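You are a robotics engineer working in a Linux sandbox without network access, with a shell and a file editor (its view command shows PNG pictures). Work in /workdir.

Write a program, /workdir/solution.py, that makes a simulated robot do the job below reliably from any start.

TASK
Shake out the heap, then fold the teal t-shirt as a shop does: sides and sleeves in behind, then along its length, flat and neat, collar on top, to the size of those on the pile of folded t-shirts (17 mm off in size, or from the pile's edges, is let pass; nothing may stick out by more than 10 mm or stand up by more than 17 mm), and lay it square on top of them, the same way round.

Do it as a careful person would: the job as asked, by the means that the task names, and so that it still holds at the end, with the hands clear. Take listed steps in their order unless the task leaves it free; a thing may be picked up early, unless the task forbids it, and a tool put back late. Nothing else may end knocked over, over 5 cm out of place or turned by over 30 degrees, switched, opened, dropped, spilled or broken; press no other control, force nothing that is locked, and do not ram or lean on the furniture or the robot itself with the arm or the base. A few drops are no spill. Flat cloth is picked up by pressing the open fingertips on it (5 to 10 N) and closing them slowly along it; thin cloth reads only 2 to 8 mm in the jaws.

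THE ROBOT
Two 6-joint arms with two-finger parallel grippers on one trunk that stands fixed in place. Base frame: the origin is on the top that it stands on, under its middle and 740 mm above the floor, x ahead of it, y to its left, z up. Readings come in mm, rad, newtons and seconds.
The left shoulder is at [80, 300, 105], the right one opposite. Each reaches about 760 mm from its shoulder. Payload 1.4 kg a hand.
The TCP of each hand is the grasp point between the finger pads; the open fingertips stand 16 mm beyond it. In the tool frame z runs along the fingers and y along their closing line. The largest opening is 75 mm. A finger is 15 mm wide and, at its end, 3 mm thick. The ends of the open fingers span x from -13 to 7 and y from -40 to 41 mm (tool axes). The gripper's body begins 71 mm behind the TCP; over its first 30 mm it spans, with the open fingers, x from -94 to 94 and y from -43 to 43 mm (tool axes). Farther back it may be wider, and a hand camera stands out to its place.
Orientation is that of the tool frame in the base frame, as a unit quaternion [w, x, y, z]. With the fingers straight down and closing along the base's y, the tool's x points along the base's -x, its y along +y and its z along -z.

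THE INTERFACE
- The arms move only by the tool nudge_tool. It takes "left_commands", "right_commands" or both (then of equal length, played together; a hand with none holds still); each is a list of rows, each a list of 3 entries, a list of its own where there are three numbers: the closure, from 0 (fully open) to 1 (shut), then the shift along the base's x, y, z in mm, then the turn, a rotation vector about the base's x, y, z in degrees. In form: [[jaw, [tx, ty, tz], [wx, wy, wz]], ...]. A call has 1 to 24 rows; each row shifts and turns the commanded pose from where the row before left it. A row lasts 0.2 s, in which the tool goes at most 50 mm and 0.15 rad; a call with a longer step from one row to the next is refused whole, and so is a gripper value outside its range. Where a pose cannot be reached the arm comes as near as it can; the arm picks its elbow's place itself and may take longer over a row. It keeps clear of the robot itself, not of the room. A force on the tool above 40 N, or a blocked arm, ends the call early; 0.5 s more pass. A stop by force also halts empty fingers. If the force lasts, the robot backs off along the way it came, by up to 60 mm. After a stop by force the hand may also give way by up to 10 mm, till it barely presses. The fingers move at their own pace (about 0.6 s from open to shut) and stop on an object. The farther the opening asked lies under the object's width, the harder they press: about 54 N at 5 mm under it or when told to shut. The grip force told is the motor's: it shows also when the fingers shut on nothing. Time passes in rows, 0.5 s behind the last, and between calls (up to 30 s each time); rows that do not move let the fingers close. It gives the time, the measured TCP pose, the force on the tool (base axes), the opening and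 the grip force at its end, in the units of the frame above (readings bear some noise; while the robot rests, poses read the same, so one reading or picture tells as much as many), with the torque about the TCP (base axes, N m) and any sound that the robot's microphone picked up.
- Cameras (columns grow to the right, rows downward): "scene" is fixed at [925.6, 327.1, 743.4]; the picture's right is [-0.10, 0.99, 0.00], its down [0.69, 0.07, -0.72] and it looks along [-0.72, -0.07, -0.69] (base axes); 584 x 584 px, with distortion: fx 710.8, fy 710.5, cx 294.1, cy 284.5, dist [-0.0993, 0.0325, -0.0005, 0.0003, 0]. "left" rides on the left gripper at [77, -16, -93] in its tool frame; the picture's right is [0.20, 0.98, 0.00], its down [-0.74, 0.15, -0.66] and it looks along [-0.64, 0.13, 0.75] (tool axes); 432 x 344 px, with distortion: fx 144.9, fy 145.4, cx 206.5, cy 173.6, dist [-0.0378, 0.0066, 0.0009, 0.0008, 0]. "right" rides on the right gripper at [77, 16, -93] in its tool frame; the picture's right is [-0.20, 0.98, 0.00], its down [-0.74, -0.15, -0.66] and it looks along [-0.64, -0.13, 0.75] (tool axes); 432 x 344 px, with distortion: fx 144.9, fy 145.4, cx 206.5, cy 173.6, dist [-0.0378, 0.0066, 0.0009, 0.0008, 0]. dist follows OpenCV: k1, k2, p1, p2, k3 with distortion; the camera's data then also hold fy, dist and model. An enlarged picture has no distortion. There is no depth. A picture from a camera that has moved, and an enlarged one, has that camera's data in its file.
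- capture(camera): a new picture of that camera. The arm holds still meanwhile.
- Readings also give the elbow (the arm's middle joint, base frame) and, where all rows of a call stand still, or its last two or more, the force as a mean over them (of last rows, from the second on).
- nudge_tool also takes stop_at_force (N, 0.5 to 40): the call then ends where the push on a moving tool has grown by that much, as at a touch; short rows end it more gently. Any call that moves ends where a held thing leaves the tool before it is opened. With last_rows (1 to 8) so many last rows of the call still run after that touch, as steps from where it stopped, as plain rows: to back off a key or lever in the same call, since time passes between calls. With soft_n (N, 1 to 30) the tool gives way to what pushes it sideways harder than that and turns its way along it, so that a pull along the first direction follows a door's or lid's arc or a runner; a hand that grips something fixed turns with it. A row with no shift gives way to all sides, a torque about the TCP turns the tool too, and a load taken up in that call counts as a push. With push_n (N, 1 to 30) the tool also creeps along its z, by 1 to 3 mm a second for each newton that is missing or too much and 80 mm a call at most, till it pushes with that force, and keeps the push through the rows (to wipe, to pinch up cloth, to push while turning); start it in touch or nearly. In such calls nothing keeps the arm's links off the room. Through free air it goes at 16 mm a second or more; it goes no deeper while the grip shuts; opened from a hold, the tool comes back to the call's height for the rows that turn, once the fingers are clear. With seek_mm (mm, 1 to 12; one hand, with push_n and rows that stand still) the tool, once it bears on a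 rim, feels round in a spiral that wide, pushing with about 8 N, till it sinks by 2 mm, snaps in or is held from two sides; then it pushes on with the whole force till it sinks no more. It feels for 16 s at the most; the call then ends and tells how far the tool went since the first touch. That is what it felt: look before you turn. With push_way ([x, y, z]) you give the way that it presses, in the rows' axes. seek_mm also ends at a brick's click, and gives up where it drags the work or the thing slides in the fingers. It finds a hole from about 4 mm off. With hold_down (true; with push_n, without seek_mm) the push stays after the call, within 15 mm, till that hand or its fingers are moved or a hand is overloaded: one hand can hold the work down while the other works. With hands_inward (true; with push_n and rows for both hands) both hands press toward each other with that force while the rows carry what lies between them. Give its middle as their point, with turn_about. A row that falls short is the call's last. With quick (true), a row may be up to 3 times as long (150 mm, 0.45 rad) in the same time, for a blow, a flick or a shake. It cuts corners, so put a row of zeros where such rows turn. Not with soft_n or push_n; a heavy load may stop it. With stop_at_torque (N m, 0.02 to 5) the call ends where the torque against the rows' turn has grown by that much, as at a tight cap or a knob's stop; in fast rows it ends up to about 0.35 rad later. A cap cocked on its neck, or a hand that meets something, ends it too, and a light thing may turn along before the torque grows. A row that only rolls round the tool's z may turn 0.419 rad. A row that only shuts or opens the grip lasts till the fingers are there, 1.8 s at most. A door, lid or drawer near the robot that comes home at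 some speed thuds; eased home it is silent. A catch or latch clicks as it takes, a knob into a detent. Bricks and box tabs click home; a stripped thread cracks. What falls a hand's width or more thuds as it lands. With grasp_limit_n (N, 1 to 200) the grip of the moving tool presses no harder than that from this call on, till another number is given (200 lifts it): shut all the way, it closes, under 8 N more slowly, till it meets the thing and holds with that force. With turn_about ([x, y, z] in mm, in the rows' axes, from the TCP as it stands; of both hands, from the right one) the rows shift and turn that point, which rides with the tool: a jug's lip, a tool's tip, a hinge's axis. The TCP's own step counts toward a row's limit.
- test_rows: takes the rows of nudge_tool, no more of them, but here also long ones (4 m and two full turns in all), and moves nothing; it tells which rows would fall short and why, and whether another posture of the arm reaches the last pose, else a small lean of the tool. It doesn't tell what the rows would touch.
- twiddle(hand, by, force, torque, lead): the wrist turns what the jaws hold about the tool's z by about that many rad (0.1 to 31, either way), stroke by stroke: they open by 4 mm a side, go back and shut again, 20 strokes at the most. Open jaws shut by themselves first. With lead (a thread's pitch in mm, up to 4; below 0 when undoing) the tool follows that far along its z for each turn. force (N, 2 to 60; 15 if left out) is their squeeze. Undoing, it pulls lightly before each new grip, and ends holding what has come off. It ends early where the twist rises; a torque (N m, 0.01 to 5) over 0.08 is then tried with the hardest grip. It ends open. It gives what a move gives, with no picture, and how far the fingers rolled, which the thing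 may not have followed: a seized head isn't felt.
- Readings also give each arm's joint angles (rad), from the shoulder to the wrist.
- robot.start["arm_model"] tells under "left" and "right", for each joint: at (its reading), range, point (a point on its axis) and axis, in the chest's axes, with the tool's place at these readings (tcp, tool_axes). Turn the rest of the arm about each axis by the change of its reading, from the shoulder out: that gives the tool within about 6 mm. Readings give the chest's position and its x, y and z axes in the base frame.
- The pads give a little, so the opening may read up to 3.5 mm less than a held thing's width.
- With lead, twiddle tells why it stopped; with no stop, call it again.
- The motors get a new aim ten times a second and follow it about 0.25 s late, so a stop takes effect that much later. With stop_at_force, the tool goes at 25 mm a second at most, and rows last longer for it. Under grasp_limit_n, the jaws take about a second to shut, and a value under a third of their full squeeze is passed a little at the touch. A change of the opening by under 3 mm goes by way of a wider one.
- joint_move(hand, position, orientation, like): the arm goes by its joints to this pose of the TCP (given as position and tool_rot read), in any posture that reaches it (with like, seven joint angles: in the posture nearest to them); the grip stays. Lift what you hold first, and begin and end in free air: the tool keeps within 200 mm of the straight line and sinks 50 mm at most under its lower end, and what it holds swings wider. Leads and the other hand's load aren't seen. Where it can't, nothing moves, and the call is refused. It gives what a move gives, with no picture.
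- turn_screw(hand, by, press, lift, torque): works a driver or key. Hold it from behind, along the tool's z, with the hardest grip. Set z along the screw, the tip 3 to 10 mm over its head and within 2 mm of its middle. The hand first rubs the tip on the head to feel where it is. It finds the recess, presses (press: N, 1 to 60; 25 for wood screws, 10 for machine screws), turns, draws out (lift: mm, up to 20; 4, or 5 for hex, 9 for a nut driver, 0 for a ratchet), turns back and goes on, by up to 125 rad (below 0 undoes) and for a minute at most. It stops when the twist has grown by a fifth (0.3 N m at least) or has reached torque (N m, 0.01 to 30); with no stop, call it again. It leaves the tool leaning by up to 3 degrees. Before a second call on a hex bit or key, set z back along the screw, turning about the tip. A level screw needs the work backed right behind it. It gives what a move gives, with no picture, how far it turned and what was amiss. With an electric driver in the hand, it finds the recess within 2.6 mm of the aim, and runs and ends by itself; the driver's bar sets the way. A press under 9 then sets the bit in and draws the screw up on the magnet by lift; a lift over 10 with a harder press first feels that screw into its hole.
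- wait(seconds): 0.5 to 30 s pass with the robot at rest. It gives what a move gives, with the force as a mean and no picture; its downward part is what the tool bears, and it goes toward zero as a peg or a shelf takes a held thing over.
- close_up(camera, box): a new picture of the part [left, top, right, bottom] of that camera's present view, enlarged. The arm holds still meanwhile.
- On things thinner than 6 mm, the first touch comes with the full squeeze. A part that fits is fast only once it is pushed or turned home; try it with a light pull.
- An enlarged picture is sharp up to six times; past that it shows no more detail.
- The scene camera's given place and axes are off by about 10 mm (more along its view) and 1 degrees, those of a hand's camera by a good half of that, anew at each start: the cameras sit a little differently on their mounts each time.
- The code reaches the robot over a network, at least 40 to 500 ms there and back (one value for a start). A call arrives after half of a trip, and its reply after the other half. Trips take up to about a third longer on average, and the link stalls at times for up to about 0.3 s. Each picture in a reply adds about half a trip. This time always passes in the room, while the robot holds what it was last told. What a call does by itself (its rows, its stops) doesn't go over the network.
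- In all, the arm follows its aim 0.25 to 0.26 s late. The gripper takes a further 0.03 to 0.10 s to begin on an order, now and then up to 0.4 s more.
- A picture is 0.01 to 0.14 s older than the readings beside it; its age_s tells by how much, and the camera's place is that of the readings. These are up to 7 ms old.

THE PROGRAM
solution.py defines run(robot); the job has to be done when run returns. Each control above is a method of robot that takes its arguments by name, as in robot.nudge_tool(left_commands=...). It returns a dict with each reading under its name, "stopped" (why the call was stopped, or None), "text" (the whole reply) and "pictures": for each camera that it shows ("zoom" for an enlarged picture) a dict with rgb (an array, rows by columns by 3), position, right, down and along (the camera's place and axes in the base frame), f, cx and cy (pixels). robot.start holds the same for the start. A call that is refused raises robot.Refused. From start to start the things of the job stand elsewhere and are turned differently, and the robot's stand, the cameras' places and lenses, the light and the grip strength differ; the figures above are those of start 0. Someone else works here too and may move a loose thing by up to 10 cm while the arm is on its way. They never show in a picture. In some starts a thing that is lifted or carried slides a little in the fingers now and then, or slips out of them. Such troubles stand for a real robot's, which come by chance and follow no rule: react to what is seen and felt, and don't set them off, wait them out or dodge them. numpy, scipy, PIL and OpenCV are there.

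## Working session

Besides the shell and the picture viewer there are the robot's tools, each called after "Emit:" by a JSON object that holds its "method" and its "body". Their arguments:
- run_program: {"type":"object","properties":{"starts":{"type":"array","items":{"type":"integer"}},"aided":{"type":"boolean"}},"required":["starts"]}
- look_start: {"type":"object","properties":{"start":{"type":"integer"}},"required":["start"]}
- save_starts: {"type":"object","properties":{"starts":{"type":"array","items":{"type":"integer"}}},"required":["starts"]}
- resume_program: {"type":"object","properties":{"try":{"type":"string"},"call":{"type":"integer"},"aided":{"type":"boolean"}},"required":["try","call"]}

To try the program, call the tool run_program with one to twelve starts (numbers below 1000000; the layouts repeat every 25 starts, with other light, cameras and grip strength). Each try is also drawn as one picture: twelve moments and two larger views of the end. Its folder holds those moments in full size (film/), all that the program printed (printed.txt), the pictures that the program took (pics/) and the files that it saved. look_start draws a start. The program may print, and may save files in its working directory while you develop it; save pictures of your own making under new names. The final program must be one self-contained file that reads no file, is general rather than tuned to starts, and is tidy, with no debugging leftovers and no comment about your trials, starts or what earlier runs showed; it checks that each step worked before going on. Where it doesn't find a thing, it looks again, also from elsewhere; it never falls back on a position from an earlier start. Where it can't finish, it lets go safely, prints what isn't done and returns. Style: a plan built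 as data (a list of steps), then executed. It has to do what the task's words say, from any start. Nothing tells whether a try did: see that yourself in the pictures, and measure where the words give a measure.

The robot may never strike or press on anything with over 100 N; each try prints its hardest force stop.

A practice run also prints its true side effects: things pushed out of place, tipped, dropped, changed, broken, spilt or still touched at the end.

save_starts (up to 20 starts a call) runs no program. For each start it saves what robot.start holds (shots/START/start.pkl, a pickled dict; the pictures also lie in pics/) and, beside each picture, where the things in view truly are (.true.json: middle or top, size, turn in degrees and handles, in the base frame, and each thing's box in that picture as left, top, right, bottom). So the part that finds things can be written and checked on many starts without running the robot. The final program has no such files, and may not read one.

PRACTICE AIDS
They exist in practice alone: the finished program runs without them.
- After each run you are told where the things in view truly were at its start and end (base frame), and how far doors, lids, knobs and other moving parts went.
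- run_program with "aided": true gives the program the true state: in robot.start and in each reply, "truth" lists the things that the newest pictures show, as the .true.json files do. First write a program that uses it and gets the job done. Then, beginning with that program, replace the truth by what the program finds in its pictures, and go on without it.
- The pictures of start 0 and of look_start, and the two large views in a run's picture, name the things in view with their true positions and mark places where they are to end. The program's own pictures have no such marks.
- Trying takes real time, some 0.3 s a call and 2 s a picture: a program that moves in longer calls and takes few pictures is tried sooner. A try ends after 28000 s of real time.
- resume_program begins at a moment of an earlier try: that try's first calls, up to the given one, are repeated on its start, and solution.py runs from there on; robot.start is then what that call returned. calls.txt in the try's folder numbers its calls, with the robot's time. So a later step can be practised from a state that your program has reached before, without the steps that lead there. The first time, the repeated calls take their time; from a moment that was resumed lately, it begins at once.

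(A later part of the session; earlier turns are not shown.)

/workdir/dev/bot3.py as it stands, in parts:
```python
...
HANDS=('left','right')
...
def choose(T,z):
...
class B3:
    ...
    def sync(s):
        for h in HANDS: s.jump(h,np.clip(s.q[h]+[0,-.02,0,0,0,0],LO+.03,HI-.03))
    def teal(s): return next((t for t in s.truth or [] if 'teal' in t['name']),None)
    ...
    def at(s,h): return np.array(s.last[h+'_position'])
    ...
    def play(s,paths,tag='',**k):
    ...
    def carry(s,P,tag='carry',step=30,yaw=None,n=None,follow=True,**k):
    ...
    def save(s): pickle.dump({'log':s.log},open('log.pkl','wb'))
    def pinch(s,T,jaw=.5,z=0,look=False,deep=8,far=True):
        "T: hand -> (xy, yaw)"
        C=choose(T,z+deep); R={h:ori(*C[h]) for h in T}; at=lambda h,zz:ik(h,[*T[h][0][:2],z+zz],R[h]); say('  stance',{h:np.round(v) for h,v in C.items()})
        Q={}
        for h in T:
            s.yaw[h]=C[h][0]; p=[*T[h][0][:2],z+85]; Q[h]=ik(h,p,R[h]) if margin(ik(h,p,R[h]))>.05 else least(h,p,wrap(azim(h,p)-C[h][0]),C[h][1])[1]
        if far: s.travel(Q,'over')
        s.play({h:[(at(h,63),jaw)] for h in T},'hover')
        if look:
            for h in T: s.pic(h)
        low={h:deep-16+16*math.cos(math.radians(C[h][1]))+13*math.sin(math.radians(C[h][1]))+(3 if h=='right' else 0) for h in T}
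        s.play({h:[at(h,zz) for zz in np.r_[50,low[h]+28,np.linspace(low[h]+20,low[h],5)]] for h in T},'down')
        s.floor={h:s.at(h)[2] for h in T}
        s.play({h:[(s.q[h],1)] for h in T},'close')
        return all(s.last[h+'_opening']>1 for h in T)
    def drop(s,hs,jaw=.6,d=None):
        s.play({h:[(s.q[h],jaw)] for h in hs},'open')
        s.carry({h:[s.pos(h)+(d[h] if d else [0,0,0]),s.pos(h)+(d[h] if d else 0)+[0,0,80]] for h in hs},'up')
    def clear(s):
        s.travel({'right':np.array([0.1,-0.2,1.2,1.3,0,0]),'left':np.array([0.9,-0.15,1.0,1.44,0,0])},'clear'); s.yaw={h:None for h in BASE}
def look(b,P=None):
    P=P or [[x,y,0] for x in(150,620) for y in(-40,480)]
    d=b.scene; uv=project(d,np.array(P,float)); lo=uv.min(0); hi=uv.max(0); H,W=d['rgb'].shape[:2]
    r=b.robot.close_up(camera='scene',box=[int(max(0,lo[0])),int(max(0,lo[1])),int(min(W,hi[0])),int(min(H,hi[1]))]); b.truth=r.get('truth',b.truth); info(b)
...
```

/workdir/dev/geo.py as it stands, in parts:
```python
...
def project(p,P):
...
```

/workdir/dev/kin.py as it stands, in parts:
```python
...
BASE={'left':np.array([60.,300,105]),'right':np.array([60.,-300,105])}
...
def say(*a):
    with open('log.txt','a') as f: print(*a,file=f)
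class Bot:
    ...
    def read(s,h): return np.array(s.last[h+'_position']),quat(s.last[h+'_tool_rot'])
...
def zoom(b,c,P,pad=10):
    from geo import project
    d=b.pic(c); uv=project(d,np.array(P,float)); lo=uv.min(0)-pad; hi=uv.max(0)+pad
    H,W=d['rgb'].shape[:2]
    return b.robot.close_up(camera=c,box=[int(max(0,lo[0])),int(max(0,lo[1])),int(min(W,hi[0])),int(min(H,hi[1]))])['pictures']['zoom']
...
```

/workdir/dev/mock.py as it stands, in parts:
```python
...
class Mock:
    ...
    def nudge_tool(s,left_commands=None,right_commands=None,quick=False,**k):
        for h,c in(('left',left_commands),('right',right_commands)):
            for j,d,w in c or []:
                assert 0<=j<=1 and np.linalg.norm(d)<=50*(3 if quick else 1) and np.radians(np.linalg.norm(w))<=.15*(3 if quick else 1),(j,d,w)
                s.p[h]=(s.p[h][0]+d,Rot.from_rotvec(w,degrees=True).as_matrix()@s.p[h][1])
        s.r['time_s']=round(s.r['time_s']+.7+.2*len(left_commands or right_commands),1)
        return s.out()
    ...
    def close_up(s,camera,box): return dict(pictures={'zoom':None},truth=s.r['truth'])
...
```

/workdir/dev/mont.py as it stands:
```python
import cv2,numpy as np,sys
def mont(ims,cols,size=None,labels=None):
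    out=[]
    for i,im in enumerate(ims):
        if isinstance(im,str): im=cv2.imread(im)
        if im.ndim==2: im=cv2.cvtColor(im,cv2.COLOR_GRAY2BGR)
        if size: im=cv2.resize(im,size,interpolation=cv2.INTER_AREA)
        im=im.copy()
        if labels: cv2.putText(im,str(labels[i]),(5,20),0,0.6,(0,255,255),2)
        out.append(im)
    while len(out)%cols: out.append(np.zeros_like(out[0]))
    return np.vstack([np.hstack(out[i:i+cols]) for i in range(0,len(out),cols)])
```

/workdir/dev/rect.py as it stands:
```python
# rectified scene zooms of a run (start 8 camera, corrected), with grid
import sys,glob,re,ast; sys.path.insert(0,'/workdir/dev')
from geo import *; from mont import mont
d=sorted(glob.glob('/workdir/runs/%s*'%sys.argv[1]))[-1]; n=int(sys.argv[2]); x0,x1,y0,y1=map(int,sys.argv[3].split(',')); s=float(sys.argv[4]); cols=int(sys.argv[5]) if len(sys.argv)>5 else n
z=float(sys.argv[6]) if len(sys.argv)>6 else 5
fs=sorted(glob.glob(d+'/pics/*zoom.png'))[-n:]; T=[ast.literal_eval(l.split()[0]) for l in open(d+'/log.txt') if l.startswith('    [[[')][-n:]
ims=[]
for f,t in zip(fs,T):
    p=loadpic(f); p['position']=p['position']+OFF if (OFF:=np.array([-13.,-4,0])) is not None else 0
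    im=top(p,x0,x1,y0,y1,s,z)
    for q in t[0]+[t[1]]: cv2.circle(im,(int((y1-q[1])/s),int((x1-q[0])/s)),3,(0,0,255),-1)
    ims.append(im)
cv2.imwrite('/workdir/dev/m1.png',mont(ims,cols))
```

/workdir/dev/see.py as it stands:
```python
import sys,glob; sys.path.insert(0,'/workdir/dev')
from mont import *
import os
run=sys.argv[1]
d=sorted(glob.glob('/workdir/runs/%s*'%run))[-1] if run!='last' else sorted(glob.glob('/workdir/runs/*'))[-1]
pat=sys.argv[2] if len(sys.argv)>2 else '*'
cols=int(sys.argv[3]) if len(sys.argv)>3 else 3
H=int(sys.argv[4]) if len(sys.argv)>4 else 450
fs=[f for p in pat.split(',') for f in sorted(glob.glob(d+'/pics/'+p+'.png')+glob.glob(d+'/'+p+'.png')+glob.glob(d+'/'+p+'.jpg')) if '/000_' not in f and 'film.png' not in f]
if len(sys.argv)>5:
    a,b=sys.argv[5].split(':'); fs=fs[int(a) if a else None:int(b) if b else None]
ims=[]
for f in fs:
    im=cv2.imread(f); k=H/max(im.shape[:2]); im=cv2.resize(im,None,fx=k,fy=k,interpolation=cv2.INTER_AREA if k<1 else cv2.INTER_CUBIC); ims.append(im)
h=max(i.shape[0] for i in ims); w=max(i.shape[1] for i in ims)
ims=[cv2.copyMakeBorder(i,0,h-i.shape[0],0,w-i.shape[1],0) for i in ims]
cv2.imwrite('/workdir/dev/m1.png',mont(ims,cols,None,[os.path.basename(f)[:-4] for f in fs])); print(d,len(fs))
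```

```bash
cd /workdir; cat runs/027_start8/solution.py | tail -12; echo; cat runs/013_start8/solution.py | tail -22; echo; cat runs/020_start8/solution.py | tail -14; grep -h '^    \[\[\[' runs/02[0-7]_start8/log.txt | cut -c1-190; python - <<'E'
import cv2,glob,numpy as np,sys
sys.path.insert(0,'dev')
from mont import mont
ims=[]
for r in ['013','020','023','022','025','027']:
    fs=sorted(glob.glob(f'runs/{r}_start8/pics/*zoom.png'))
    im=cv2.imread(fs[-1]); k=480/max(im.shape[:2]); im=cv2.resize(im,None,fx=k,fy=k,interpolation=cv2.INTER_AREA)
    ims.append(cv2.copyMakeBorder(im,0,480-im.shape[0],0,480-im.shape[1],0))
cv2.imwrite('dev/m1.png',mont(ims,3,None,['013','020','023','022','025','027']))
E
```

```text
import sys,os; sys.path.insert(0,'/workdir/dev')
from bot3 import *
Z=np.array([0,0,1.])
def run(robot):
    b=B3(robot); b.scene=pickle.load(open('/workdir/shots/8/start.pkl','rb'))['pictures']['scene']; b.sync()
    P={'left':np.array([541,68.]),'right':np.array([281,30.])}
    if not b.pinch({'left':(P['left'],-45),'right':(P['right'],45)},jaw=.55): return
    a=math.radians(-28); d=np.array([math.cos(a),math.sin(a),0]); w=np.array([-d[1],d[0],0]); S={'left':1,'right':-1}
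    c=np.array([240,280,0.]); at=lambda h,s,z,k=147:c+w*S[h]*k+d*s+Z*z
    b.carry({h:[np.r_[P[h],150]+[0,60,0],at(h,230,330,140),at(h,300,480)] for h in P},'lift',yaw={'left':-10,'right':30}); look(b)
    b.carry({h:[at(h,415,450),at(h,400,390),at(h,50,60),at(h,5,24)] for h in P},'lay',step=30)
    b.drop(HANDS,jaw=.5); b.clear(); look(b,[[x,y,0] for x in(130,660) for y in(-110,460)]); b.save()

import sys,os; sys.path.insert(0,'/workdir/dev')
from bot2 import *
def run(robot):
    b=B2(robot)
    Y={'left':357,'right':60}
    b.play({h:b.track(h,[[590,Y[h],440]],8,0) for h in BASE},'out'); info(b)
    b.play({h:b.track(h,[[590,Y[h],390],[270,Y[h],60],[215,Y[h],22]],20,0) for h in BASE},'lay'); info(b); b.pic('scene')
    b.drop(BASE)
    b.survey()
    b.save()

import sys,os; sys.path.insert(0,'/workdir/dev')
from bot3 import *
def run(robot):
    b=B3(robot); b.scene=pickle.load(open('/workdir/shots/8/start.pkl','rb'))['pictures']['scene']
    b.sync(); T={'left':([572,88],None),'right':([232,70],None)}
    if not b.pinch(T): return b.save()
    b.carry({'left':[[560,200,200],[420,380,400],[330,430,410]],'right':[[235,60,200],[300,20,400],[330,50,410]]},'lift',yaw={'left':20,'right':50}); look(b)
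    b.carry({'left':[[215,430,380],[215,430,330],[480,430,75],[535,430,25]],'right':[[215,45,380],[215,45,330],[480,45,75],[535,45,25]]},'lay'); look(b)
    b.drop(HANDS); b.clear(); look(b); b.save()
    [[[328,53,115],[327,76,371],[372,402,347],[311,365,16]],[337,468,253],[[350,48,129],[333,483,307],[318,477,201],[320,52,147]]] 0.16 416.0
    [[[268,16,2],[525,54,5],[508,379,1],[284,334,1]],[401,447,2],[[536,55,9],[554,419,13],[231,391,9],[268,16,2]]] 0.84 28.0
    [[[271,19,4],[550,59,2],[504,384,1],[284,335,1]],[399,449,2],[[553,55,13],[547,428,26],[231,391,9],[271,19,4]]] 0.87 33.0
    [[[305,19,8],[406,51,87],[400,391,37],[292,332,1]],[344,444,75],[[460,76,2],[349,454,130],[236,385,8],[305,19,8]]] 0.43 156.0
    [[[302,18,3],[511,56,2],[439,386,1],[294,333,1]],[409,447,2],[[544,57,7],[530,430,20],[249,397,12],[302,18,3]]] 0.75 26.0
    [[[302,18,2],[517,52,2],[438,386,1],[294,333,1]],[405,451,2],[[551,53,2],[532,433,21],[240,387,8],[302,18,2]]] 0.77 26.0
    [[[473,38,131],[516,53,2],[438,386,1],[416,366,29]],[455,461,65],[[550,54,2],[528,436,21],[461,481,13],[446,55,12]]] 0.33 165.0
    [[[347,20,2],[516,54,2],[437,385,1],[398,357,1]],[388,457,2],[[550,54,2],[523,438,21],[309,438,4],[335,20,2]]] 0.64 30.0
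    [[[358,21,2],[516,54,2],[438,385,1],[398,357,1]],[390,458,2],[[550,54,2],[524,437,21],[298,422,13],[337,24,4]]] 0.64 29.0
    [[[286,53,90],[553,93,78],[509,120,125],[363,92,109]],[428,146,59],[[557,82,81],[573,139,141],[310,167,117],[291,43,95]]] 0.18 283.0
    [[[106,-211,111],[271,-47,106],[229,-29,151],[157,-141,135]],[175,-69,84],[[307,-45,142],[243,-1,299],[72,-106,149],[117,-214,114]]] 0.14 310.0
    [[[151,-265,7],[300,-71,44],[310,-103,58],[194,-214,43]],[213,-99,48],[[432,-193,66],[312,-52,42],[137,-230,20],[267,-336,43]]] 0.37 77.0
    [[[151,-264,6],[300,-70,43],[310,-102,57],[193,-212,42]],[212,-99,46],[[280,-346,28],[436,-185,50],[310,-51,41],[136,-231,18]]] 0.39 76.0
    [[[337,19,122],[372,37,330],[348,369,230],[307,345,36]],[335,443,273],[[372,37,330],[337,449,234],[325,453,222],[334,16,167]]] 0.16 371.0
    [[[271,3,2],[489,30,1],[381,351,1],[225,326,1]],[416,432,2],[[504,31,12],[490,422,10],[217,359,16],[271,3,2]]] 0.71 28.0
    [[[271,3,2],[494,34,2],[381,351,1],[225,326,1]],[416,432,2],[[516,36,7],[497,423,21],[217,359,16],[271,3,2]]] 0.74 31.0
    [[[474,10,76],[493,36,2],[379,352,1],[412,338,26]],[471,435,68],[[503,11,118],[511,424,10],[472,451,18],[464,12,27]]] 0.24 161.0
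    [[[376,5,2],[494,36,2],[379,352,1],[407,333,5]],[399,425,2],[[515,37,8],[502,418,13],[317,415,17],[341,-3,13]]] 0.52 29.0
    [[[363,82,46],[534,51,86],[469,105,125],[395,110,130]],[411,135,107],[[533,42,99],[541,141,142],[312,160,137],[332,67,228]]] 0.16 297.0
    [[[124,-162,84],[306,-41,86],[222,-32,121],[175,-99,142]],[159,-63,111],[[306,-41,86],[253,33,144],[72,-91,152],[140,-188,95]]] 0.16 303.0
    [[[130,-236,2],[295,-40,33],[271,-75,55],[233,-173,54]],[204,-111,43],[[279,-317,56],[417,-136,54],[311,-28,39],[129,-235,12]]] 0.35 80.0
    [[[131,-237,2],[294,-40,33],[271,-75,55],[231,-172,51]],[204,-110,43],[[282,-320,49],[417,-123,43],[310,-28,38],[130,-237,12]]] 0.36 81.0
    [[[362,22,2],[492,35,2],[378,350,1],[407,330,9]],[381,408,2],[[506,34,13],[493,412,16],[306,390,14],[307,29,13]]] 0.5 65.0
    [[[362,23,2],[492,35,2],[378,350,1],[407,330,9]],[381,408,2],[[506,34,13],[493,411,16],[306,390,13],[307,30,13]]] 0.49 65.0
    [[[349,18,33],[492,33,2],[378,350,1],[407,330,8]],[381,409,2],[[503,32,13],[496,412,10],[300,387,18],[325,16,35]]] 0.51 58.0
    [[[346,20,34],[492,33,2],[378,350,1],[407,330,8]],[381,409,2],[[503,33,2],[496,412,10],[300,387,18],[322,19,36]]] 0.5 59.0
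    [[[350,18,2],[492,33,2],[389,345,1],[419,323,7]],[398,405,2],[[506,32,13],[511,400,10],[314,389,19],[315,17,16]]] 0.5 56.0
    [[[350,18,2],[492,33,2],[389,345,1],[419,323,7]],[397,405,2],[[506,32,13],[511,400,10],[314,389,19],[315,17,16]]] 0.49 57.0
    [[[350,18,2],[492,33,2],[388,350,1],[433,334,8]],[397,381,2],[[506,32,13],[503,409,14],[338,389,39],[314,16,14]]] 0.48 63.0
    [[[350,18,2],[492,33,2],[387,350,1],[433,335,8]],[394,381,2],[[506,32,13],[499,410,15],[335,389,40],[314,16,14]]] 0.48 63.0
    [[[350,18,2],[492,33,2],[388,349,1],[433,335,5]],[389,412,2],[[506,32,13],[507,410,9],[319,400,9],[314,16,14]]] 0.51 31.0
    [[[350,18,2],[492,33,2],[388,349,1],[433,335,5]],[389,412,2],[[506,32,13],[507,410,9],[319,400,9],[314,16,14]]] 0.51 31.0
    [[[349,15,2],[492,33,2],[388,349,1],[433,335,5]],[390,412,2],[[506,32,13],[508,409,9],[319,400,9],[318,18,32]]] 0.49 55.0
    [[[346,17,2],[492,33,2],[388,349,1],[433,335,5]],[390,412,2],[[506,32,13],[508,409,9],[319,400,9],[314,21,32]]] 0.49 54.0
    [[[449,25,435],[595,236,466],[614,246,106],[429,-33,148]],[525,94,53],[[426,-45,164],[625,245,116],[581,278,102],[386,6,137]]] 0.15 477.0
    [[[169,134,8],[290,381,8],[633,277,21],[447,30,1]],[613,83,8],[[545,6,1],[641,298,15],[295,402,7],[169,134,8]]] 0.83 27.0
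```

View /workdir/dev/m1.png

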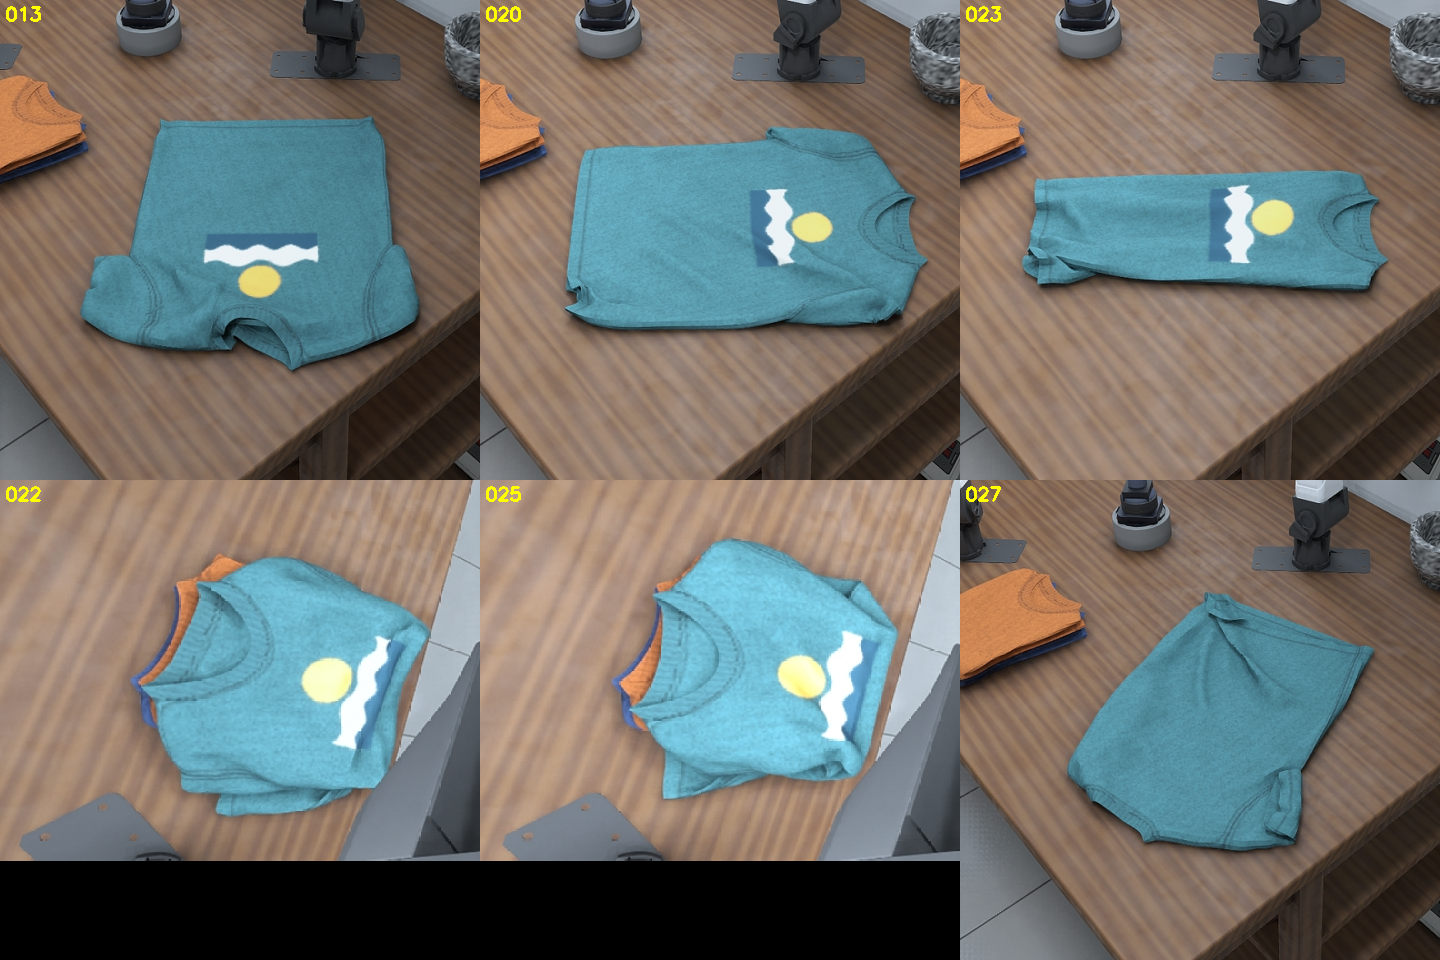

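```bash
cd /workdir; cat > solution.py <<'E'
import sys,os; sys.path.insert(0,'/workdir/dev')
from bot3 import *
Z=np.array([0,0,1.]); BOX=[[x,y,0] for x in(130,660) for y in(-110,480)]
def frame(deg): a=math.radians(deg); d=np.array([math.cos(a),math.sin(a),0]); return d,np.array([-d[1],d[0],0])
def run(robot):
    b=B3(robot); b.scene=pickle.load(open('/workdir/shots/8/start.pkl','rb'))['pictures']['scene']; b.sync()
    P={'left':np.array([214,349.]),'right':np.array([228,69.])}
    if not b.pinch({'left':(P['left'],-45),'right':(P['right'],45)},jaw=.55): return
    d,w=frame(-40); S={'left':1,'right':-1}; c=np.array([285,295,0.]); at=lambda h,s,z,k=146:c+w*S[h]*k+d*s+Z*z
    b.carry({h:[np.r_[P[h],150]+[60,0,0],at(h,230,330,140),at(h,300,480)] for h in P},'lift')
    b.carry({h:[at(h,405,450),at(h,390,390),at(h,50,60),at(h,5,24)] for h in P},'lay',step=30)
    b.drop(HANDS,jaw=.5); b.clear(); look(b,BOX); b.save()
    t=b.teal(); C=np.array(t['own_corners'],float); N=np.array(t['neck'],float); H=C[:2].mean(0)
    if 'mock' in os.getcwd(): H=c; N=c+d*410
    d,w=frame(math.degrees(math.atan2(*(N-H)[1::-1])))
    P={'left':(H-w*88+d*13)[:2],'right':(N-w*88-d*16)[:2]}; say(P); a=math.degrees(math.atan2(d[1],d[0]))
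    if not b.pinch({'left':(P['left'],a),'right':(P['right'],a+180)},jaw=.55): return
    k=np.linalg.norm(P['left']-P['right'])/2+6; d,w=frame(-45); c=np.array([495,205,0.]); S={'left':-1,'right':1}; at=lambda h,s,z:c+d*S[h]*k+w*s+Z*z
    b.carry({h:[at(h,-130,200),at(h,-160,370)] for h in P},'lift'); look(b,BOX)
    b.carry({h:[at(h,-290,345),at(h,-290,300),at(h,-40,70),at(h,0,26)] for h in P},'lay',step=22)
    b.drop(HANDS,jaw=.5); b.clear(); look(b,BOX); b.save()
E
python dev/mock.py 013 60; tail -3 runs/013_start8/calls.txt
```

```text
jump t=173.9 r0 | l 339,169,444 e 0,0,0 F -2,0,-2 op 3.0  ['
jump t=173.9 r0 | r 335,-361,363 e 0,0,0 F 0,0,2 op 3.0  [''
  gap 94
  stance {'left': array([-45.,   0.]), 'right': array([45., 
  gap 94
over t=179.4 r0 | l 215,353,84 e 1,4,-1 F -2,0,-2 op 3.0 | r
hover t=180.3 r0 | l 214,346,58 e 0,-3,-5 F -2,0,-2 op 3.0 |
down t=182.4 r0 | l 213,352,18 e -1,3,10 F -2,0,-2 op 3.0 | 
close t=183.3 r0 | l 213,352,18 e -1,3,10 F -2,0,-2 op 3.0 |
  roll left 63 79
  roll right 21 37
  gap 94
lift t=188.6 r0 | l 610,211,487 e 2,-3,7 F -2,0,-2 op 3.0 | 
  roll left 79 106
  roll right 37 72
  gap 77
lay t=194.1 r0 | l 384,404,24 e 2,1,0 F -2,0,-2 op 3.0 | r 1
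open t=195.0 r0 | l 384,404,24 e 2,1,0 F -2,0,-2 op 3.0 | r 
  roll left 106 106
  roll right 72 72
  gap 73
up t=196.3 r0 | l 383,405,113 e 0,1,9 F -2,0,-2 op 3.0 | r 1
  gap 73
clear t=201.8 r0 | l 228,511,388 e -4,-6,6 F -2,0,-2 op 3.0 
    [[[205,358,2],[219,60,2],[546,51,1],[514,376,1]],[603,22
{'left': array([238.39326811, 219.23185008]), 'right': array
  gap 254
  stance {'left': array([-40.,   0.]), 'right': array([90., 
  gap 157
over t=206.9 r0 | l 240,220,79 e 1,1,-6 F -2,0,-2 op 3.0 | r
hover t=208.6 r0 | l 237,217,57 e -1,-2,-6 F -2,0,-2 op 3.0 
down t=210.7 r0 | l 239,222,18 e 0,3,10 F -2,0,-2 op 3.0 | r
close t=211.6 r0 | l 239,222,18 e 0,3,10 F -2,0,-2 op 3.0 | 
  roll left 16 24
  roll right -60 -56
  gap 161
lift t=215.7 r0 | l 242,231,381 e -1,0,11 F -2,0,-2 op 3.0 |
    [[[205,358,2],[219,60,2],[546,51,1],[514,376,1]],[603,22
  roll left 24 53
  roll right -56 -52
  gap 177
lay t=221.2 r0 | l 326,314,66 e -30,-30,40 F -2,0,-2 op 3.0 
lay t=222.5 r0 | l 363,345,23 e 7,1,-3 F -2,0,-2 op 3.0 | r 
open t=223.4 r0 | l 363,345,23 e 7,1,-3 F -2,0,-2 op 3.0 | r
  roll left 53 53
  roll right -52 -52
  gap 185
up t=224.9 r0 | l 357,345,115 e 1,1,9 F -2,0,-2 op 3.0 | r 6
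  gap 188
clear t=230.2 r0 | l 228,511,388 e -4,-6,6 F -2,0,-2 op 3.0 
    [[[205,358,2],[219,60,2],[546,51,1],[514,376,1]],[603,22
mock ok
85 174.5 s close_up
86 174.8 s capture
87 175.2 s close_up
```

```bash
cd /workdir; sed -i "s/'right':(P\['right'\],a+180)/'right':(P['right'],None)/" solution.py; python dev/mock.py 013 1
```

```text
    [[[205,358,2],[219,60,2],[546,51,1],[514,376,1]],[603,22
mock ok
```

Emit:
{"method": "resume_program", "body": {"try": "013_start8", "call": 87, "aided": true}}

```text
start 8: the program ran to its end; ended at 222 s after 16 calls; force stops 0; side effects: tee is still touched; picture: runs/028_start8/film.png
truly, at the start (base frame, mm): teal t-shirt middle [490.0, 146.0, 32.0], its own corners (two of the hem, then the upper outer ends) [[430.0, 198.0, 1.0], [488.0, 154.0, 1.0], [455.0, 42.0, 1.0], [505.0, 239.0, 1.0]], the middle of its top edge [533.0, 71.0, 5.0], 20% lying open; folded orange t-shirt middle [278.0, -161.0, 31.0], turned 44.0 degrees; folded blue t-shirt middle [270.0, -155.0, 10.0], turned 42.0 degrees; lid middle [212.0, 622.0, 126.0], turned 45.0 degrees; pickle crock middle [212.0, 622.0, 61.0], turned 45.0 degrees; stone mortar middle [99.0, 523.0, 45.0], turned 45.0 degrees
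truly, at the end (base frame, mm): teal t-shirt middle [461.0, 161.0, 4.0], its own corners (two of the hem, then the upper outer ends) [[369.0, 419.0, 10.0], [197.0, 195.0, 2.0], [441.0, -34.0, 1.0], [633.0, 223.0, 1.0]], the middle of its top edge [624.0, 42.0, 2.0], 92% lying open; folded orange t-shirt middle [278.0, -161.0, 31.0], turned 44.0 degrees; folded blue t-shirt middle [270.0, -155.0, 10.0], turned 42.0 degrees; stone mortar middle [99.0, 523.0, 45.0], turned 45.0 degrees; long maroon tray middle [304.0, 318.0, -353.0], turned 45.0 degrees; pickle crock middle [212.0, 622.0, 61.0], turned 45.0 degrees; lid middle [212.0, 622.0, 126.0], turned 45.0 degrees
```

```bash
cd /workdir; d=$(ls -d runs/* | tail -1); cut -c1-190 $d/log.txt; tail -2 $d/calls.txt; python dev/see.py last '*zoom' 3 520
```

```text
jump t=176.3 r1 | l 348,169,436 e 5,0,-4 F 2,0,1 op 37.6  
jump t=177.2 r1 | r 338,-361,360 e 4,0,-3 F 0,0,1 op 37.1  
  gap 94
  stance {'left': array([-45.,   0.]), 'right': array([45.,  0.])}
  gap 94
over t=182.8 r5 | l 214,350,87 e 0,1,2 F 1,0,1 op 37.6 | r 224,69,87 e -4,0,2 F -3,-2,-1 op 37.1  
hover t=183.9 r1 | l 213,350,64 e -1,1,1 F 0,1,1 op 33.3 | r 224,70,64 e -4,1,1 F 0,1,1 op 34.2  
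down t=186.1 r11 | l 214,348,18 e 0,-1,10 F -1,-1,15 op 33.3 | r 230,69,23 e 2,0,12 F 1,1,9 op 34.2  
close t=191.8 r57 | l 216,350,19 e 2,1,11 F -1,-1,17 op 5.7 | r 229,70,22 e 1,1,11 F 0,2,8 op 1.9  
  roll left 63 79
  roll right 21 37
  gap 94
lift t=197.5 r43 | l 606,212,480 e -2,-2,0 F -3,1,-3 op 3.4 | r 426,-10,469 e 5,0,-11 F 1,2,2 op 1.9  
  roll left 79 106
  roll right 37 72
  gap 77
lay t=203.1 r34 | l 380,399,21 e -3,-4,-3 F 2,0,0 op 2.7 | r 196,182,28 e 1,2,4 F -1,-4,1 op 1.9  
open t=204.3 r8 | l 384,401,21 e 1,-3,-3 F 2,0,0 op 37.6 | r 196,184,29 e 1,4,5 F -2,-4,-1 op 37.9  
  roll left 106 106
  roll right 72 72
  gap 73
up t=205.7 r6 | l 384,404,102 e 2,0,-2 F 0,0,-1 op 37.6 | r 196,180,93 e 1,0,-11 F 1,1,0 op 37.9  
  gap 73
clear t=211.3 r5 | l 230,520,383 e -2,3,2 F 0,0,-1 op 37.6 | r 350,-272,355 e 1,-1,2 F 1,0,2 op 37.9  
    [[[387,422,9],[187,185,2],[441,-34,1],[636,221,1]],[617,40,2],[[435,-78,6],[689,228,9],[387,422,9],[187,185,2]]] 0.93 24.0
{'left': array([242.24919004, 226.62110167]), 'right': array([549.58725485, -18.78368644])}
  gap 211
  stance {'left': array([-39.,   0.]), 'right': array([30., 30.])}
  gap 211
over t=216.7 r7 | l 242,224,85 e -1,-3,0 F 0,0,1 op 37.6 | r 548,-20,89 e -1,-1,4 F -2,0,-2 op 37.9  
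hover t=218.1 r2 | l 243,226,60 e 1,-1,-3 F 1,0,0 op 33.6 | r 547,-18,47 e -3,1,-16 F 5,2,0 op 33.9  
down t=220.3 r11 | l 241,226,19 e -1,-1,11 F 0,0,14 op 33.6 | r 554,-16,26 e 4,3,10 F 3,1,6 op 33.9  
close t=222.1 r15 | l 242,227,19 e -1,0,11 F 1,0,16 op 2.3 | r 555,-15,26 e 5,4,10 F 0,1,1 op 0.0  
102 220.3 s nudge_tool
103 222.1 s nudge_tool
/workdir/runs/028_start8 2
```

View /workdir/dev/m1.png

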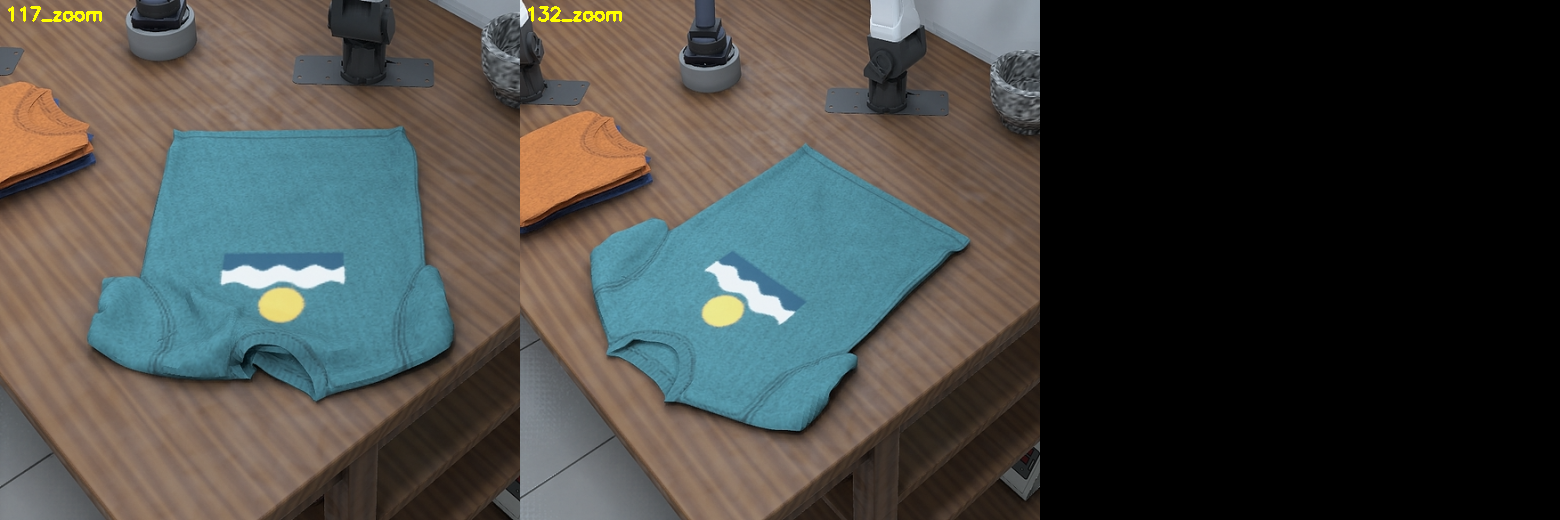

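```bash
cd /workdir; python dev/rect.py 028 1 150,720,-110,460 0.7 1; tail -16 runs/028_start8/calls.txt; python - <<'E'
import cv2,glob
im=cv2.imread('/workdir/dev/m1.png'); s=.7
for q in[(549.6,-18.8),(242,226.6)]: cv2.circle(im,(int((460-q[1])/s),int((720-q[0])/s)),4,(0,255,255),-1)
f=cv2.imread(sorted(glob.glob('/workdir/runs/028_start8/film/*'))[-1]); f=cv2.resize(f,None,fx=im.shape[0]/f.shape[0],fy=im.shape[0]/f.shape[0])
import numpy as np
cv2.imwrite('/workdir/dev/m1.png',np.hstack([im,f[:im.shape[0]]]))
E
```

```text
88 176.3 s joint_move
89 177.2 s joint_move
90 182.8 s nudge_tool
91 183.9 s nudge_tool
92 186.1 s nudge_tool
93 191.8 s nudge_tool
94 197.5 s nudge_tool
95 203.1 s nudge_tool
96 204.3 s nudge_tool
97 205.7 s nudge_tool
98 211.3 s nudge_tool
99 211.5 s close_up
100 216.7 s nudge_tool
101 218.1 s nudge_tool
102 220.3 s nudge_tool
103 222.1 s nudge_tool
```

View /workdir/dev/m1.png

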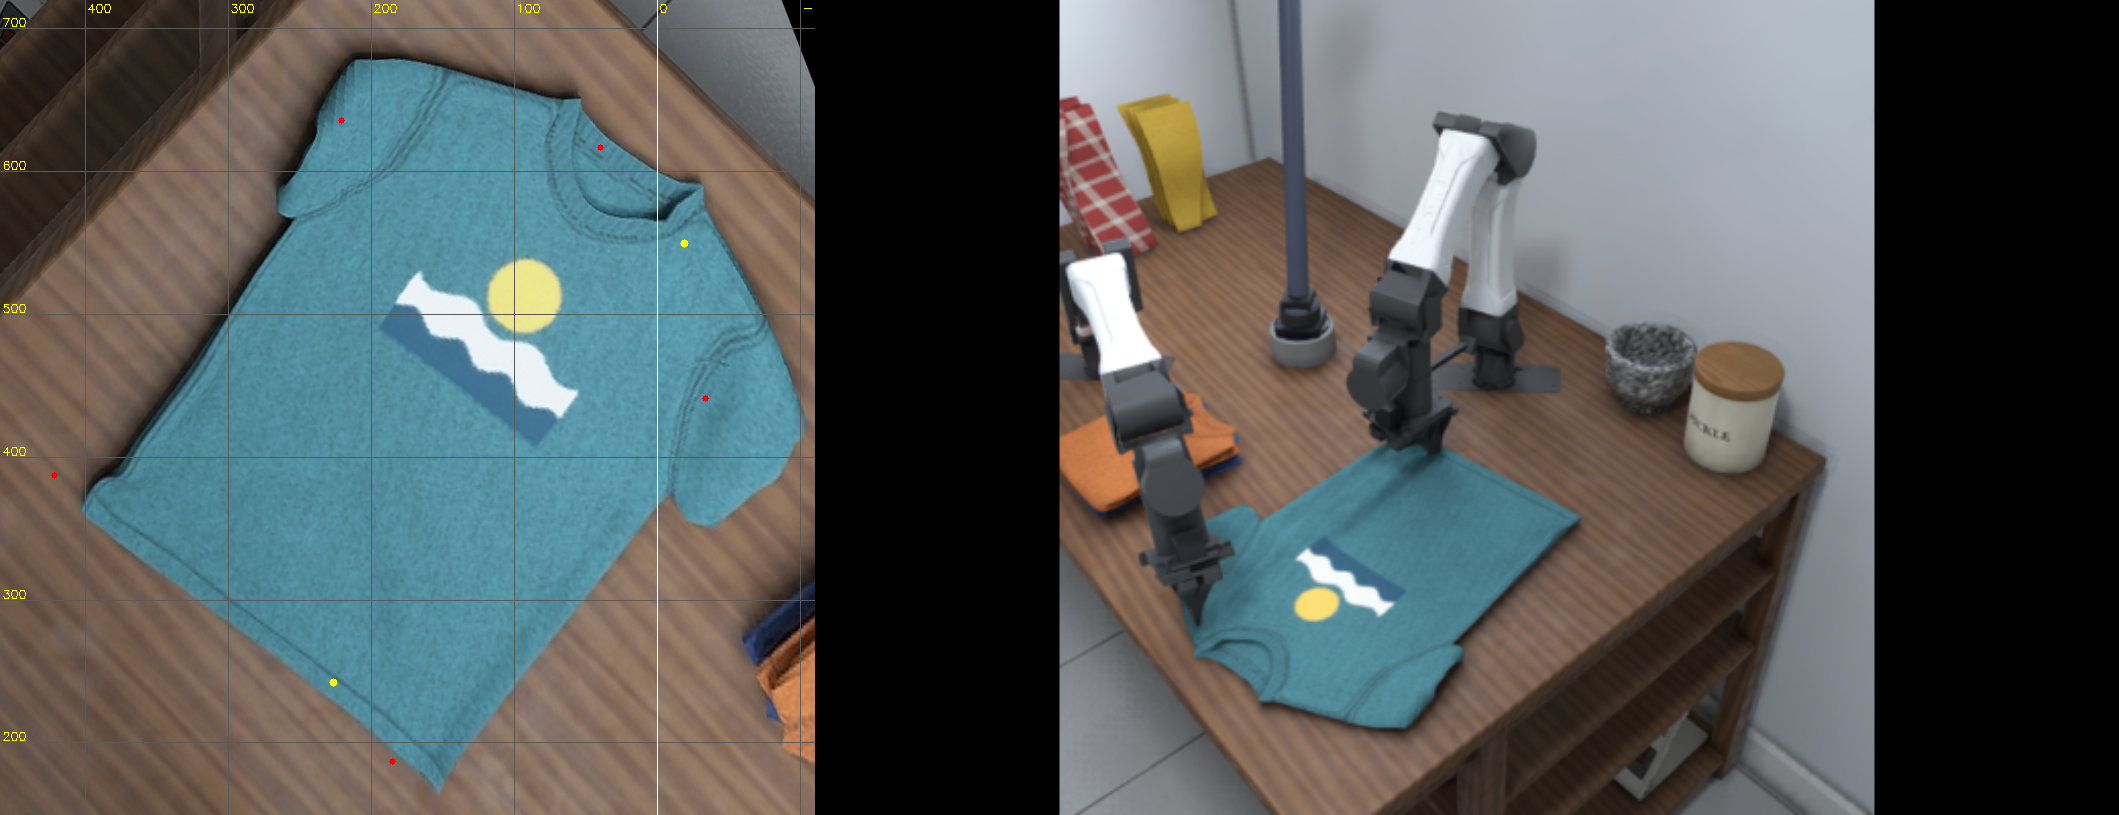

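```bash
cd /workdir; python - <<'E'
s=open('dev/bot3.py').read()
old=s[s.index("        low={h:deep-16"):s.index("    def drop(")]
new='''        low={h:-(deep-2+max(0,np.hypot(*(T[h][0][:2]-BASE[h][:2]))-200)/40)+16*math.cos(math.radians(C[h][1]))+13*math.sin(math.radians(C[h][1]))+(3 if h=='right' else 0) for h in T}
        s.play({h:[at(h,zz) for zz in np.r_[50,low[h]+30,np.linspace(low[h]+22,low[h],5)]] for h in T},'down')
        s.floor={h:s.at(h)[2] for h in T}
        s.play({h:[(s.q[h],1)] for h in T},'close')
        for k in(1,2):
            bad=[h for h in T if s.last[h+'_opening']<.8]
            if not bad: break
            s.play({h:[(at(h,45),jaw)]*3+[at(h,zz) for zz in np.linspace(low[h]+22,low[h]-6*k,5)] for h in bad},'again')
            s.play({h:[(s.q[h],1)] for h in bad},'close')
        return all(s.last[h+'_opening']>=.8 for h in T)
'''
s=s.replace(old,new).replace("C=choose(T,z+deep)","C=choose(T,z+8)")
open('dev/bot3.py','w').write(s)
E
cat > solution.py <<'E'
import sys,os; sys.path.insert(0,'/workdir/dev')
from bot3 import *
Z=np.array([0,0,1.]); BOX=[[x,y,0] for x in(130,660) for y in(-110,480)]
def frame(deg): a=math.radians(deg); d=np.array([math.cos(a),math.sin(a),0]); return d,np.array([-d[1],d[0],0])
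def run(robot):
    b=B3(robot); b.scene=pickle.load(open('/workdir/shots/8/start.pkl','rb'))['pictures']['scene']; b.sync()
    H=np.array([287,303.5,0]); N=np.array([617,40,0.])
    d,w=frame(math.degrees(math.atan2(*(N-H)[1::-1])))
    P={'left':(H-w*90+d*10)[:2],'right':(N-w*92-d*10)[:2]}; say(P); a=math.degrees(math.atan2(d[1],d[0]))
    if not b.pinch({'left':(P['left'],a),'right':(P['right'],None)},jaw=.55): return
    k=np.linalg.norm(P['left']-P['right'])/2+6; d,w=frame(-45); c=np.array([495,205,0.]); S={'left':-1,'right':1}; at=lambda h,s,z:c+d*S[h]*k+w*s+Z*z
    b.carry({h:[at(h,-130,200),at(h,-160,370)] for h in P},'lift'); look(b,BOX)
    b.carry({h:[at(h,-290,345),at(h,-290,300),at(h,-40,70),at(h,0,26)] for h in P},'lay',step=22)
    b.drop(HANDS,jaw=.5); b.clear(); look(b,BOX); b.save()
E
cat > dev/lg.sh <<'E'
cd /workdir; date; d=$(ls -d runs/* | tail -1); grep -v '^  roll\|^  gap\|^jump\|^over\|^hover\|^up \|^clear' $d/log.txt | cut -c1-170; tail -1 $d/calls.txt; cat $d/printed.txt | tail -5
E
python dev/mock.py 028 1
```

```text
    [[[387,422,9],[187,185,2],[441,-34,1],[636,221,1]],[617,
mock ok
```

Emit:
{"method": "resume_program", "body": {"try": "028_start8", "call": 99, "aided": true}}

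```text
start 8: the program ran to its end; ended at 236 s after 10 calls; force stops 0; side effects: tee is still touched; picture: runs/029_start8/film.png
truly, at the start (base frame, mm): teal t-shirt middle [490.0, 146.0, 32.0], its own corners (two of the hem, then the upper outer ends) [[430.0, 198.0, 1.0], [488.0, 154.0, 1.0], [455.0, 42.0, 1.0], [505.0, 239.0, 1.0]], the middle of its top edge [533.0, 71.0, 5.0], 20% lying open; folded orange t-shirt middle [278.0, -161.0, 31.0], turned 44.0 degrees; folded blue t-shirt middle [270.0, -155.0, 10.0], turned 42.0 degrees; lid middle [212.0, 622.0, 126.0], turned 45.0 degrees; pickle crock middle [212.0, 622.0, 61.0], turned 45.0 degrees; stone mortar middle [99.0, 523.0, 45.0], turned 45.0 degrees
truly, at the end (base frame, mm): teal t-shirt middle [464.0, 164.0, 5.0], its own corners (two of the hem, then the upper outer ends) [[367.0, 419.0, 10.0], [199.0, 191.0, 2.0], [442.0, -33.0, 1.0], [632.0, 224.0, 1.0]], the middle of its top edge [625.0, 47.0, 2.0], 90% lying open; folded orange t-shirt middle [278.0, -161.0, 31.0], turned 44.0 degrees; folded blue t-shirt middle [270.0, -155.0, 10.0], turned 42.0 degrees; stone mortar middle [99.0, 523.0, 45.0], turned 45.0 degrees; long maroon tray middle [304.0, 318.0, -353.0], turned 45.0 degrees; pickle crock middle [212.0, 622.0, 61.0], turned 45.0 degrees; lid middle [212.0, 622.0, 126.0], turned 45.0 degrees
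```

```bash
cd /workdir; sh dev/lg.sh; python dev/see.py last '*zoom' 2 640 -2:
```

```text
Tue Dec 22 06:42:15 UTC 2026
{'left': array([238.65690627, 226.93012806]), 'right': array([551.7800398 , -25.65330755])}
  stance {'left': array([-39.,   0.]), 'right': array([29., 27.])}
down t=223.0 r11 | l 238,227,19 e -1,0,9 F 1,0,11 op 33.5 | r 555,-20,25 e 4,5,17 F 2,1,6 op 33.8  
close t=228.8 r46 | l 238,227,18 e 0,0,8 F 2,-1,16 op 5.9 | r 557,-17,24 e 6,9,16 F 2,2,6 op 0.0  
again t=231.1 r16 | r 559,-25,25 e 7,1,23 F 2,1,7 op 34.2  
close t=232.3 r10 | r 560,-22,23 e 8,4,21 F -1,0,1 op 0.0  
again t=234.7 r16 | r 560,-24,24 e 9,2,28 F 2,0,9 op 34.1  
close t=235.8 r7 | r 561,-19,23 e 9,7,27 F 0,0,5 op 0.0  
109 235.8 s nudge_tool
/workdir/runs/029_start8 1
```

View /workdir/dev/m1.png

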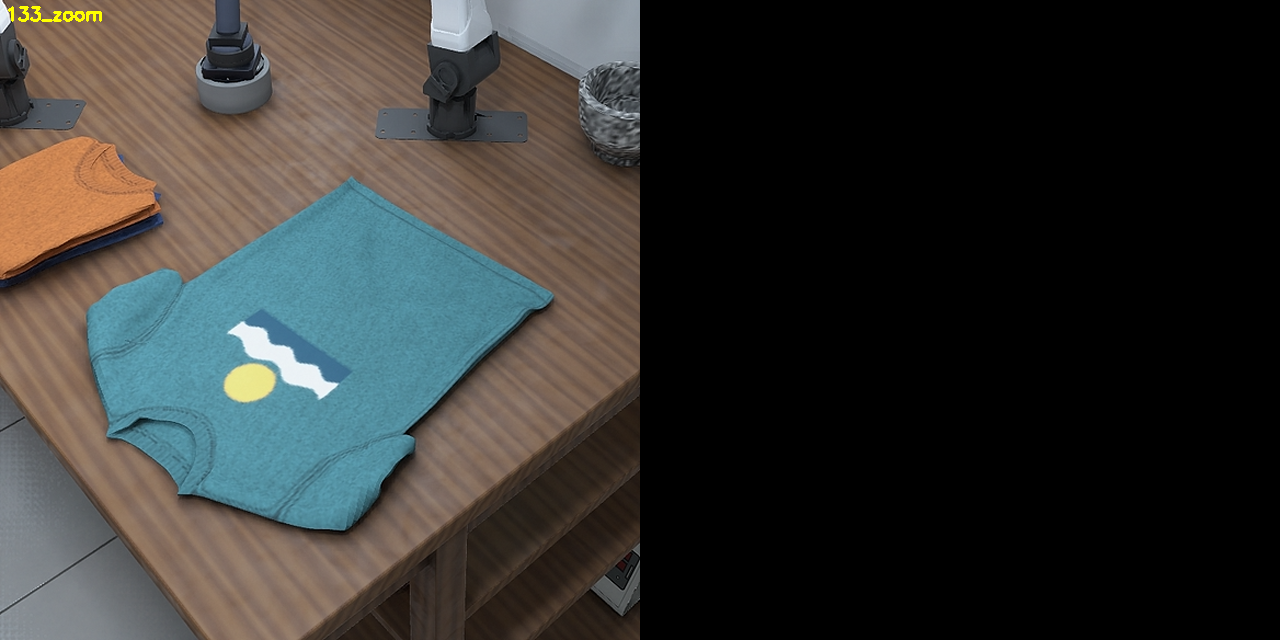

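```bash
cd /workdir; tail -11 runs/029_start8/calls.txt; cat > solution.py <<'E'
import sys,os; sys.path.insert(0,'/workdir/dev')
from bot3 import *
def run(robot):
    b=B3(robot); say(b.last['right_moment'],b.last['right_force'],b.last['right_tool_rot'],b.last['right_joint angles'])
    def shot():
        robot.close_up(camera='right',box=[130,130,290,300]); d=pickle.load(open('/workdir/shots/8/start.pkl','rb'))['pictures']['scene']; u=project(d,b.at('right')); robot.close_up(camera='scene',box=[int(u[0]-60),int(u[1]-60),int(u[0]+60),int(u[1]+60)])
    shot()
    for j in(.8,1):
        r=robot.nudge_tool(right_commands=[[j,[0,0,0],[0,0,0]]]); say(r['right_position'],r['right_moment'],r['right_force'],r['right_opening']); shot()
E
```

```text
99 211.5 s close_up
100 212.7 s joint_move
101 213.6 s joint_move
102 219.3 s nudge_tool
103 220.8 s nudge_tool
104 223.0 s nudge_tool
105 228.8 s nudge_tool
106 231.1 s nudge_tool
107 232.3 s nudge_tool
108 234.7 s nudge_tool
109 235.8 s nudge_tool
```

Emit:
{"method": "resume_program", "body": {"try": "029_start8", "call": 104, "aided": true}}

```text
start 8: the program ran to its end; ended at 228 s after 8 calls; force stops 0; side effects: tee is still touched; picture: runs/030_start8/film.png
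truly, at the start (base frame, mm): teal t-shirt middle [490.0, 146.0, 32.0], its own corners (two of the hem, then the upper outer ends) [[430.0, 198.0, 1.0], [488.0, 154.0, 1.0], [455.0, 42.0, 1.0], [505.0, 239.0, 1.0]], the middle of its top edge [533.0, 71.0, 5.0], 20% lying open; folded orange t-shirt middle [278.0, -161.0, 31.0], turned 44.0 degrees; folded blue t-shirt middle [270.0, -155.0, 10.0], turned 42.0 degrees; lid middle [212.0, 622.0, 126.0], turned 45.0 degrees; pickle crock middle [212.0, 622.0, 61.0], turned 45.0 degrees; stone mortar middle [99.0, 523.0, 45.0], turned 45.0 degrees
truly, at the end (base frame, mm): teal t-shirt middle [466.0, 161.0, 4.0], its own corners (two of the hem, then the upper outer ends) [[387.0, 422.0, 9.0], [190.0, 180.0, 2.0], [441.0, -34.0, 1.0], [636.0, 221.0, 1.0]], the middle of its top edge [626.0, 41.0, 2.0], 94% lying open; folded orange t-shirt middle [278.0, -161.0, 31.0], turned 44.0 degrees; folded blue t-shirt middle [270.0, -155.0, 10.0], turned 42.0 degrees; stone mortar middle [99.0, 523.0, 45.0], turned 45.0 degrees; pickle crock middle [212.0, 622.0, 61.0], turned 45.0 degrees; lid middle [212.0, 622.0, 126.0], turned 45.0 degrees
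```

```bash
cd /workdir; sh dev/lg.sh; python dev/see.py last '*zoom' 4 480 -6:
```

```text
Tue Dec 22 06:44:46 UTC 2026
[0.01, 0.09, -0.01] [2.4, 1.5, 6.3] [0.24, -0.241, 0.938, 0.068] [0.511, 0.977, 0.0, 0.819, 0.841, 1.562, 0.009]
[556.9, -18.5, 24.7] [-0.02, 0.06, -0.03] [1.7, 1.8, 3.3] 14.6
[556.8, -18.0, 24.4] [-0.04, 0.04, 0.0] [1.6, 1.0, 2.1] 0.1
112 227.3 s close_up
/workdir/runs/030_start8 6
```

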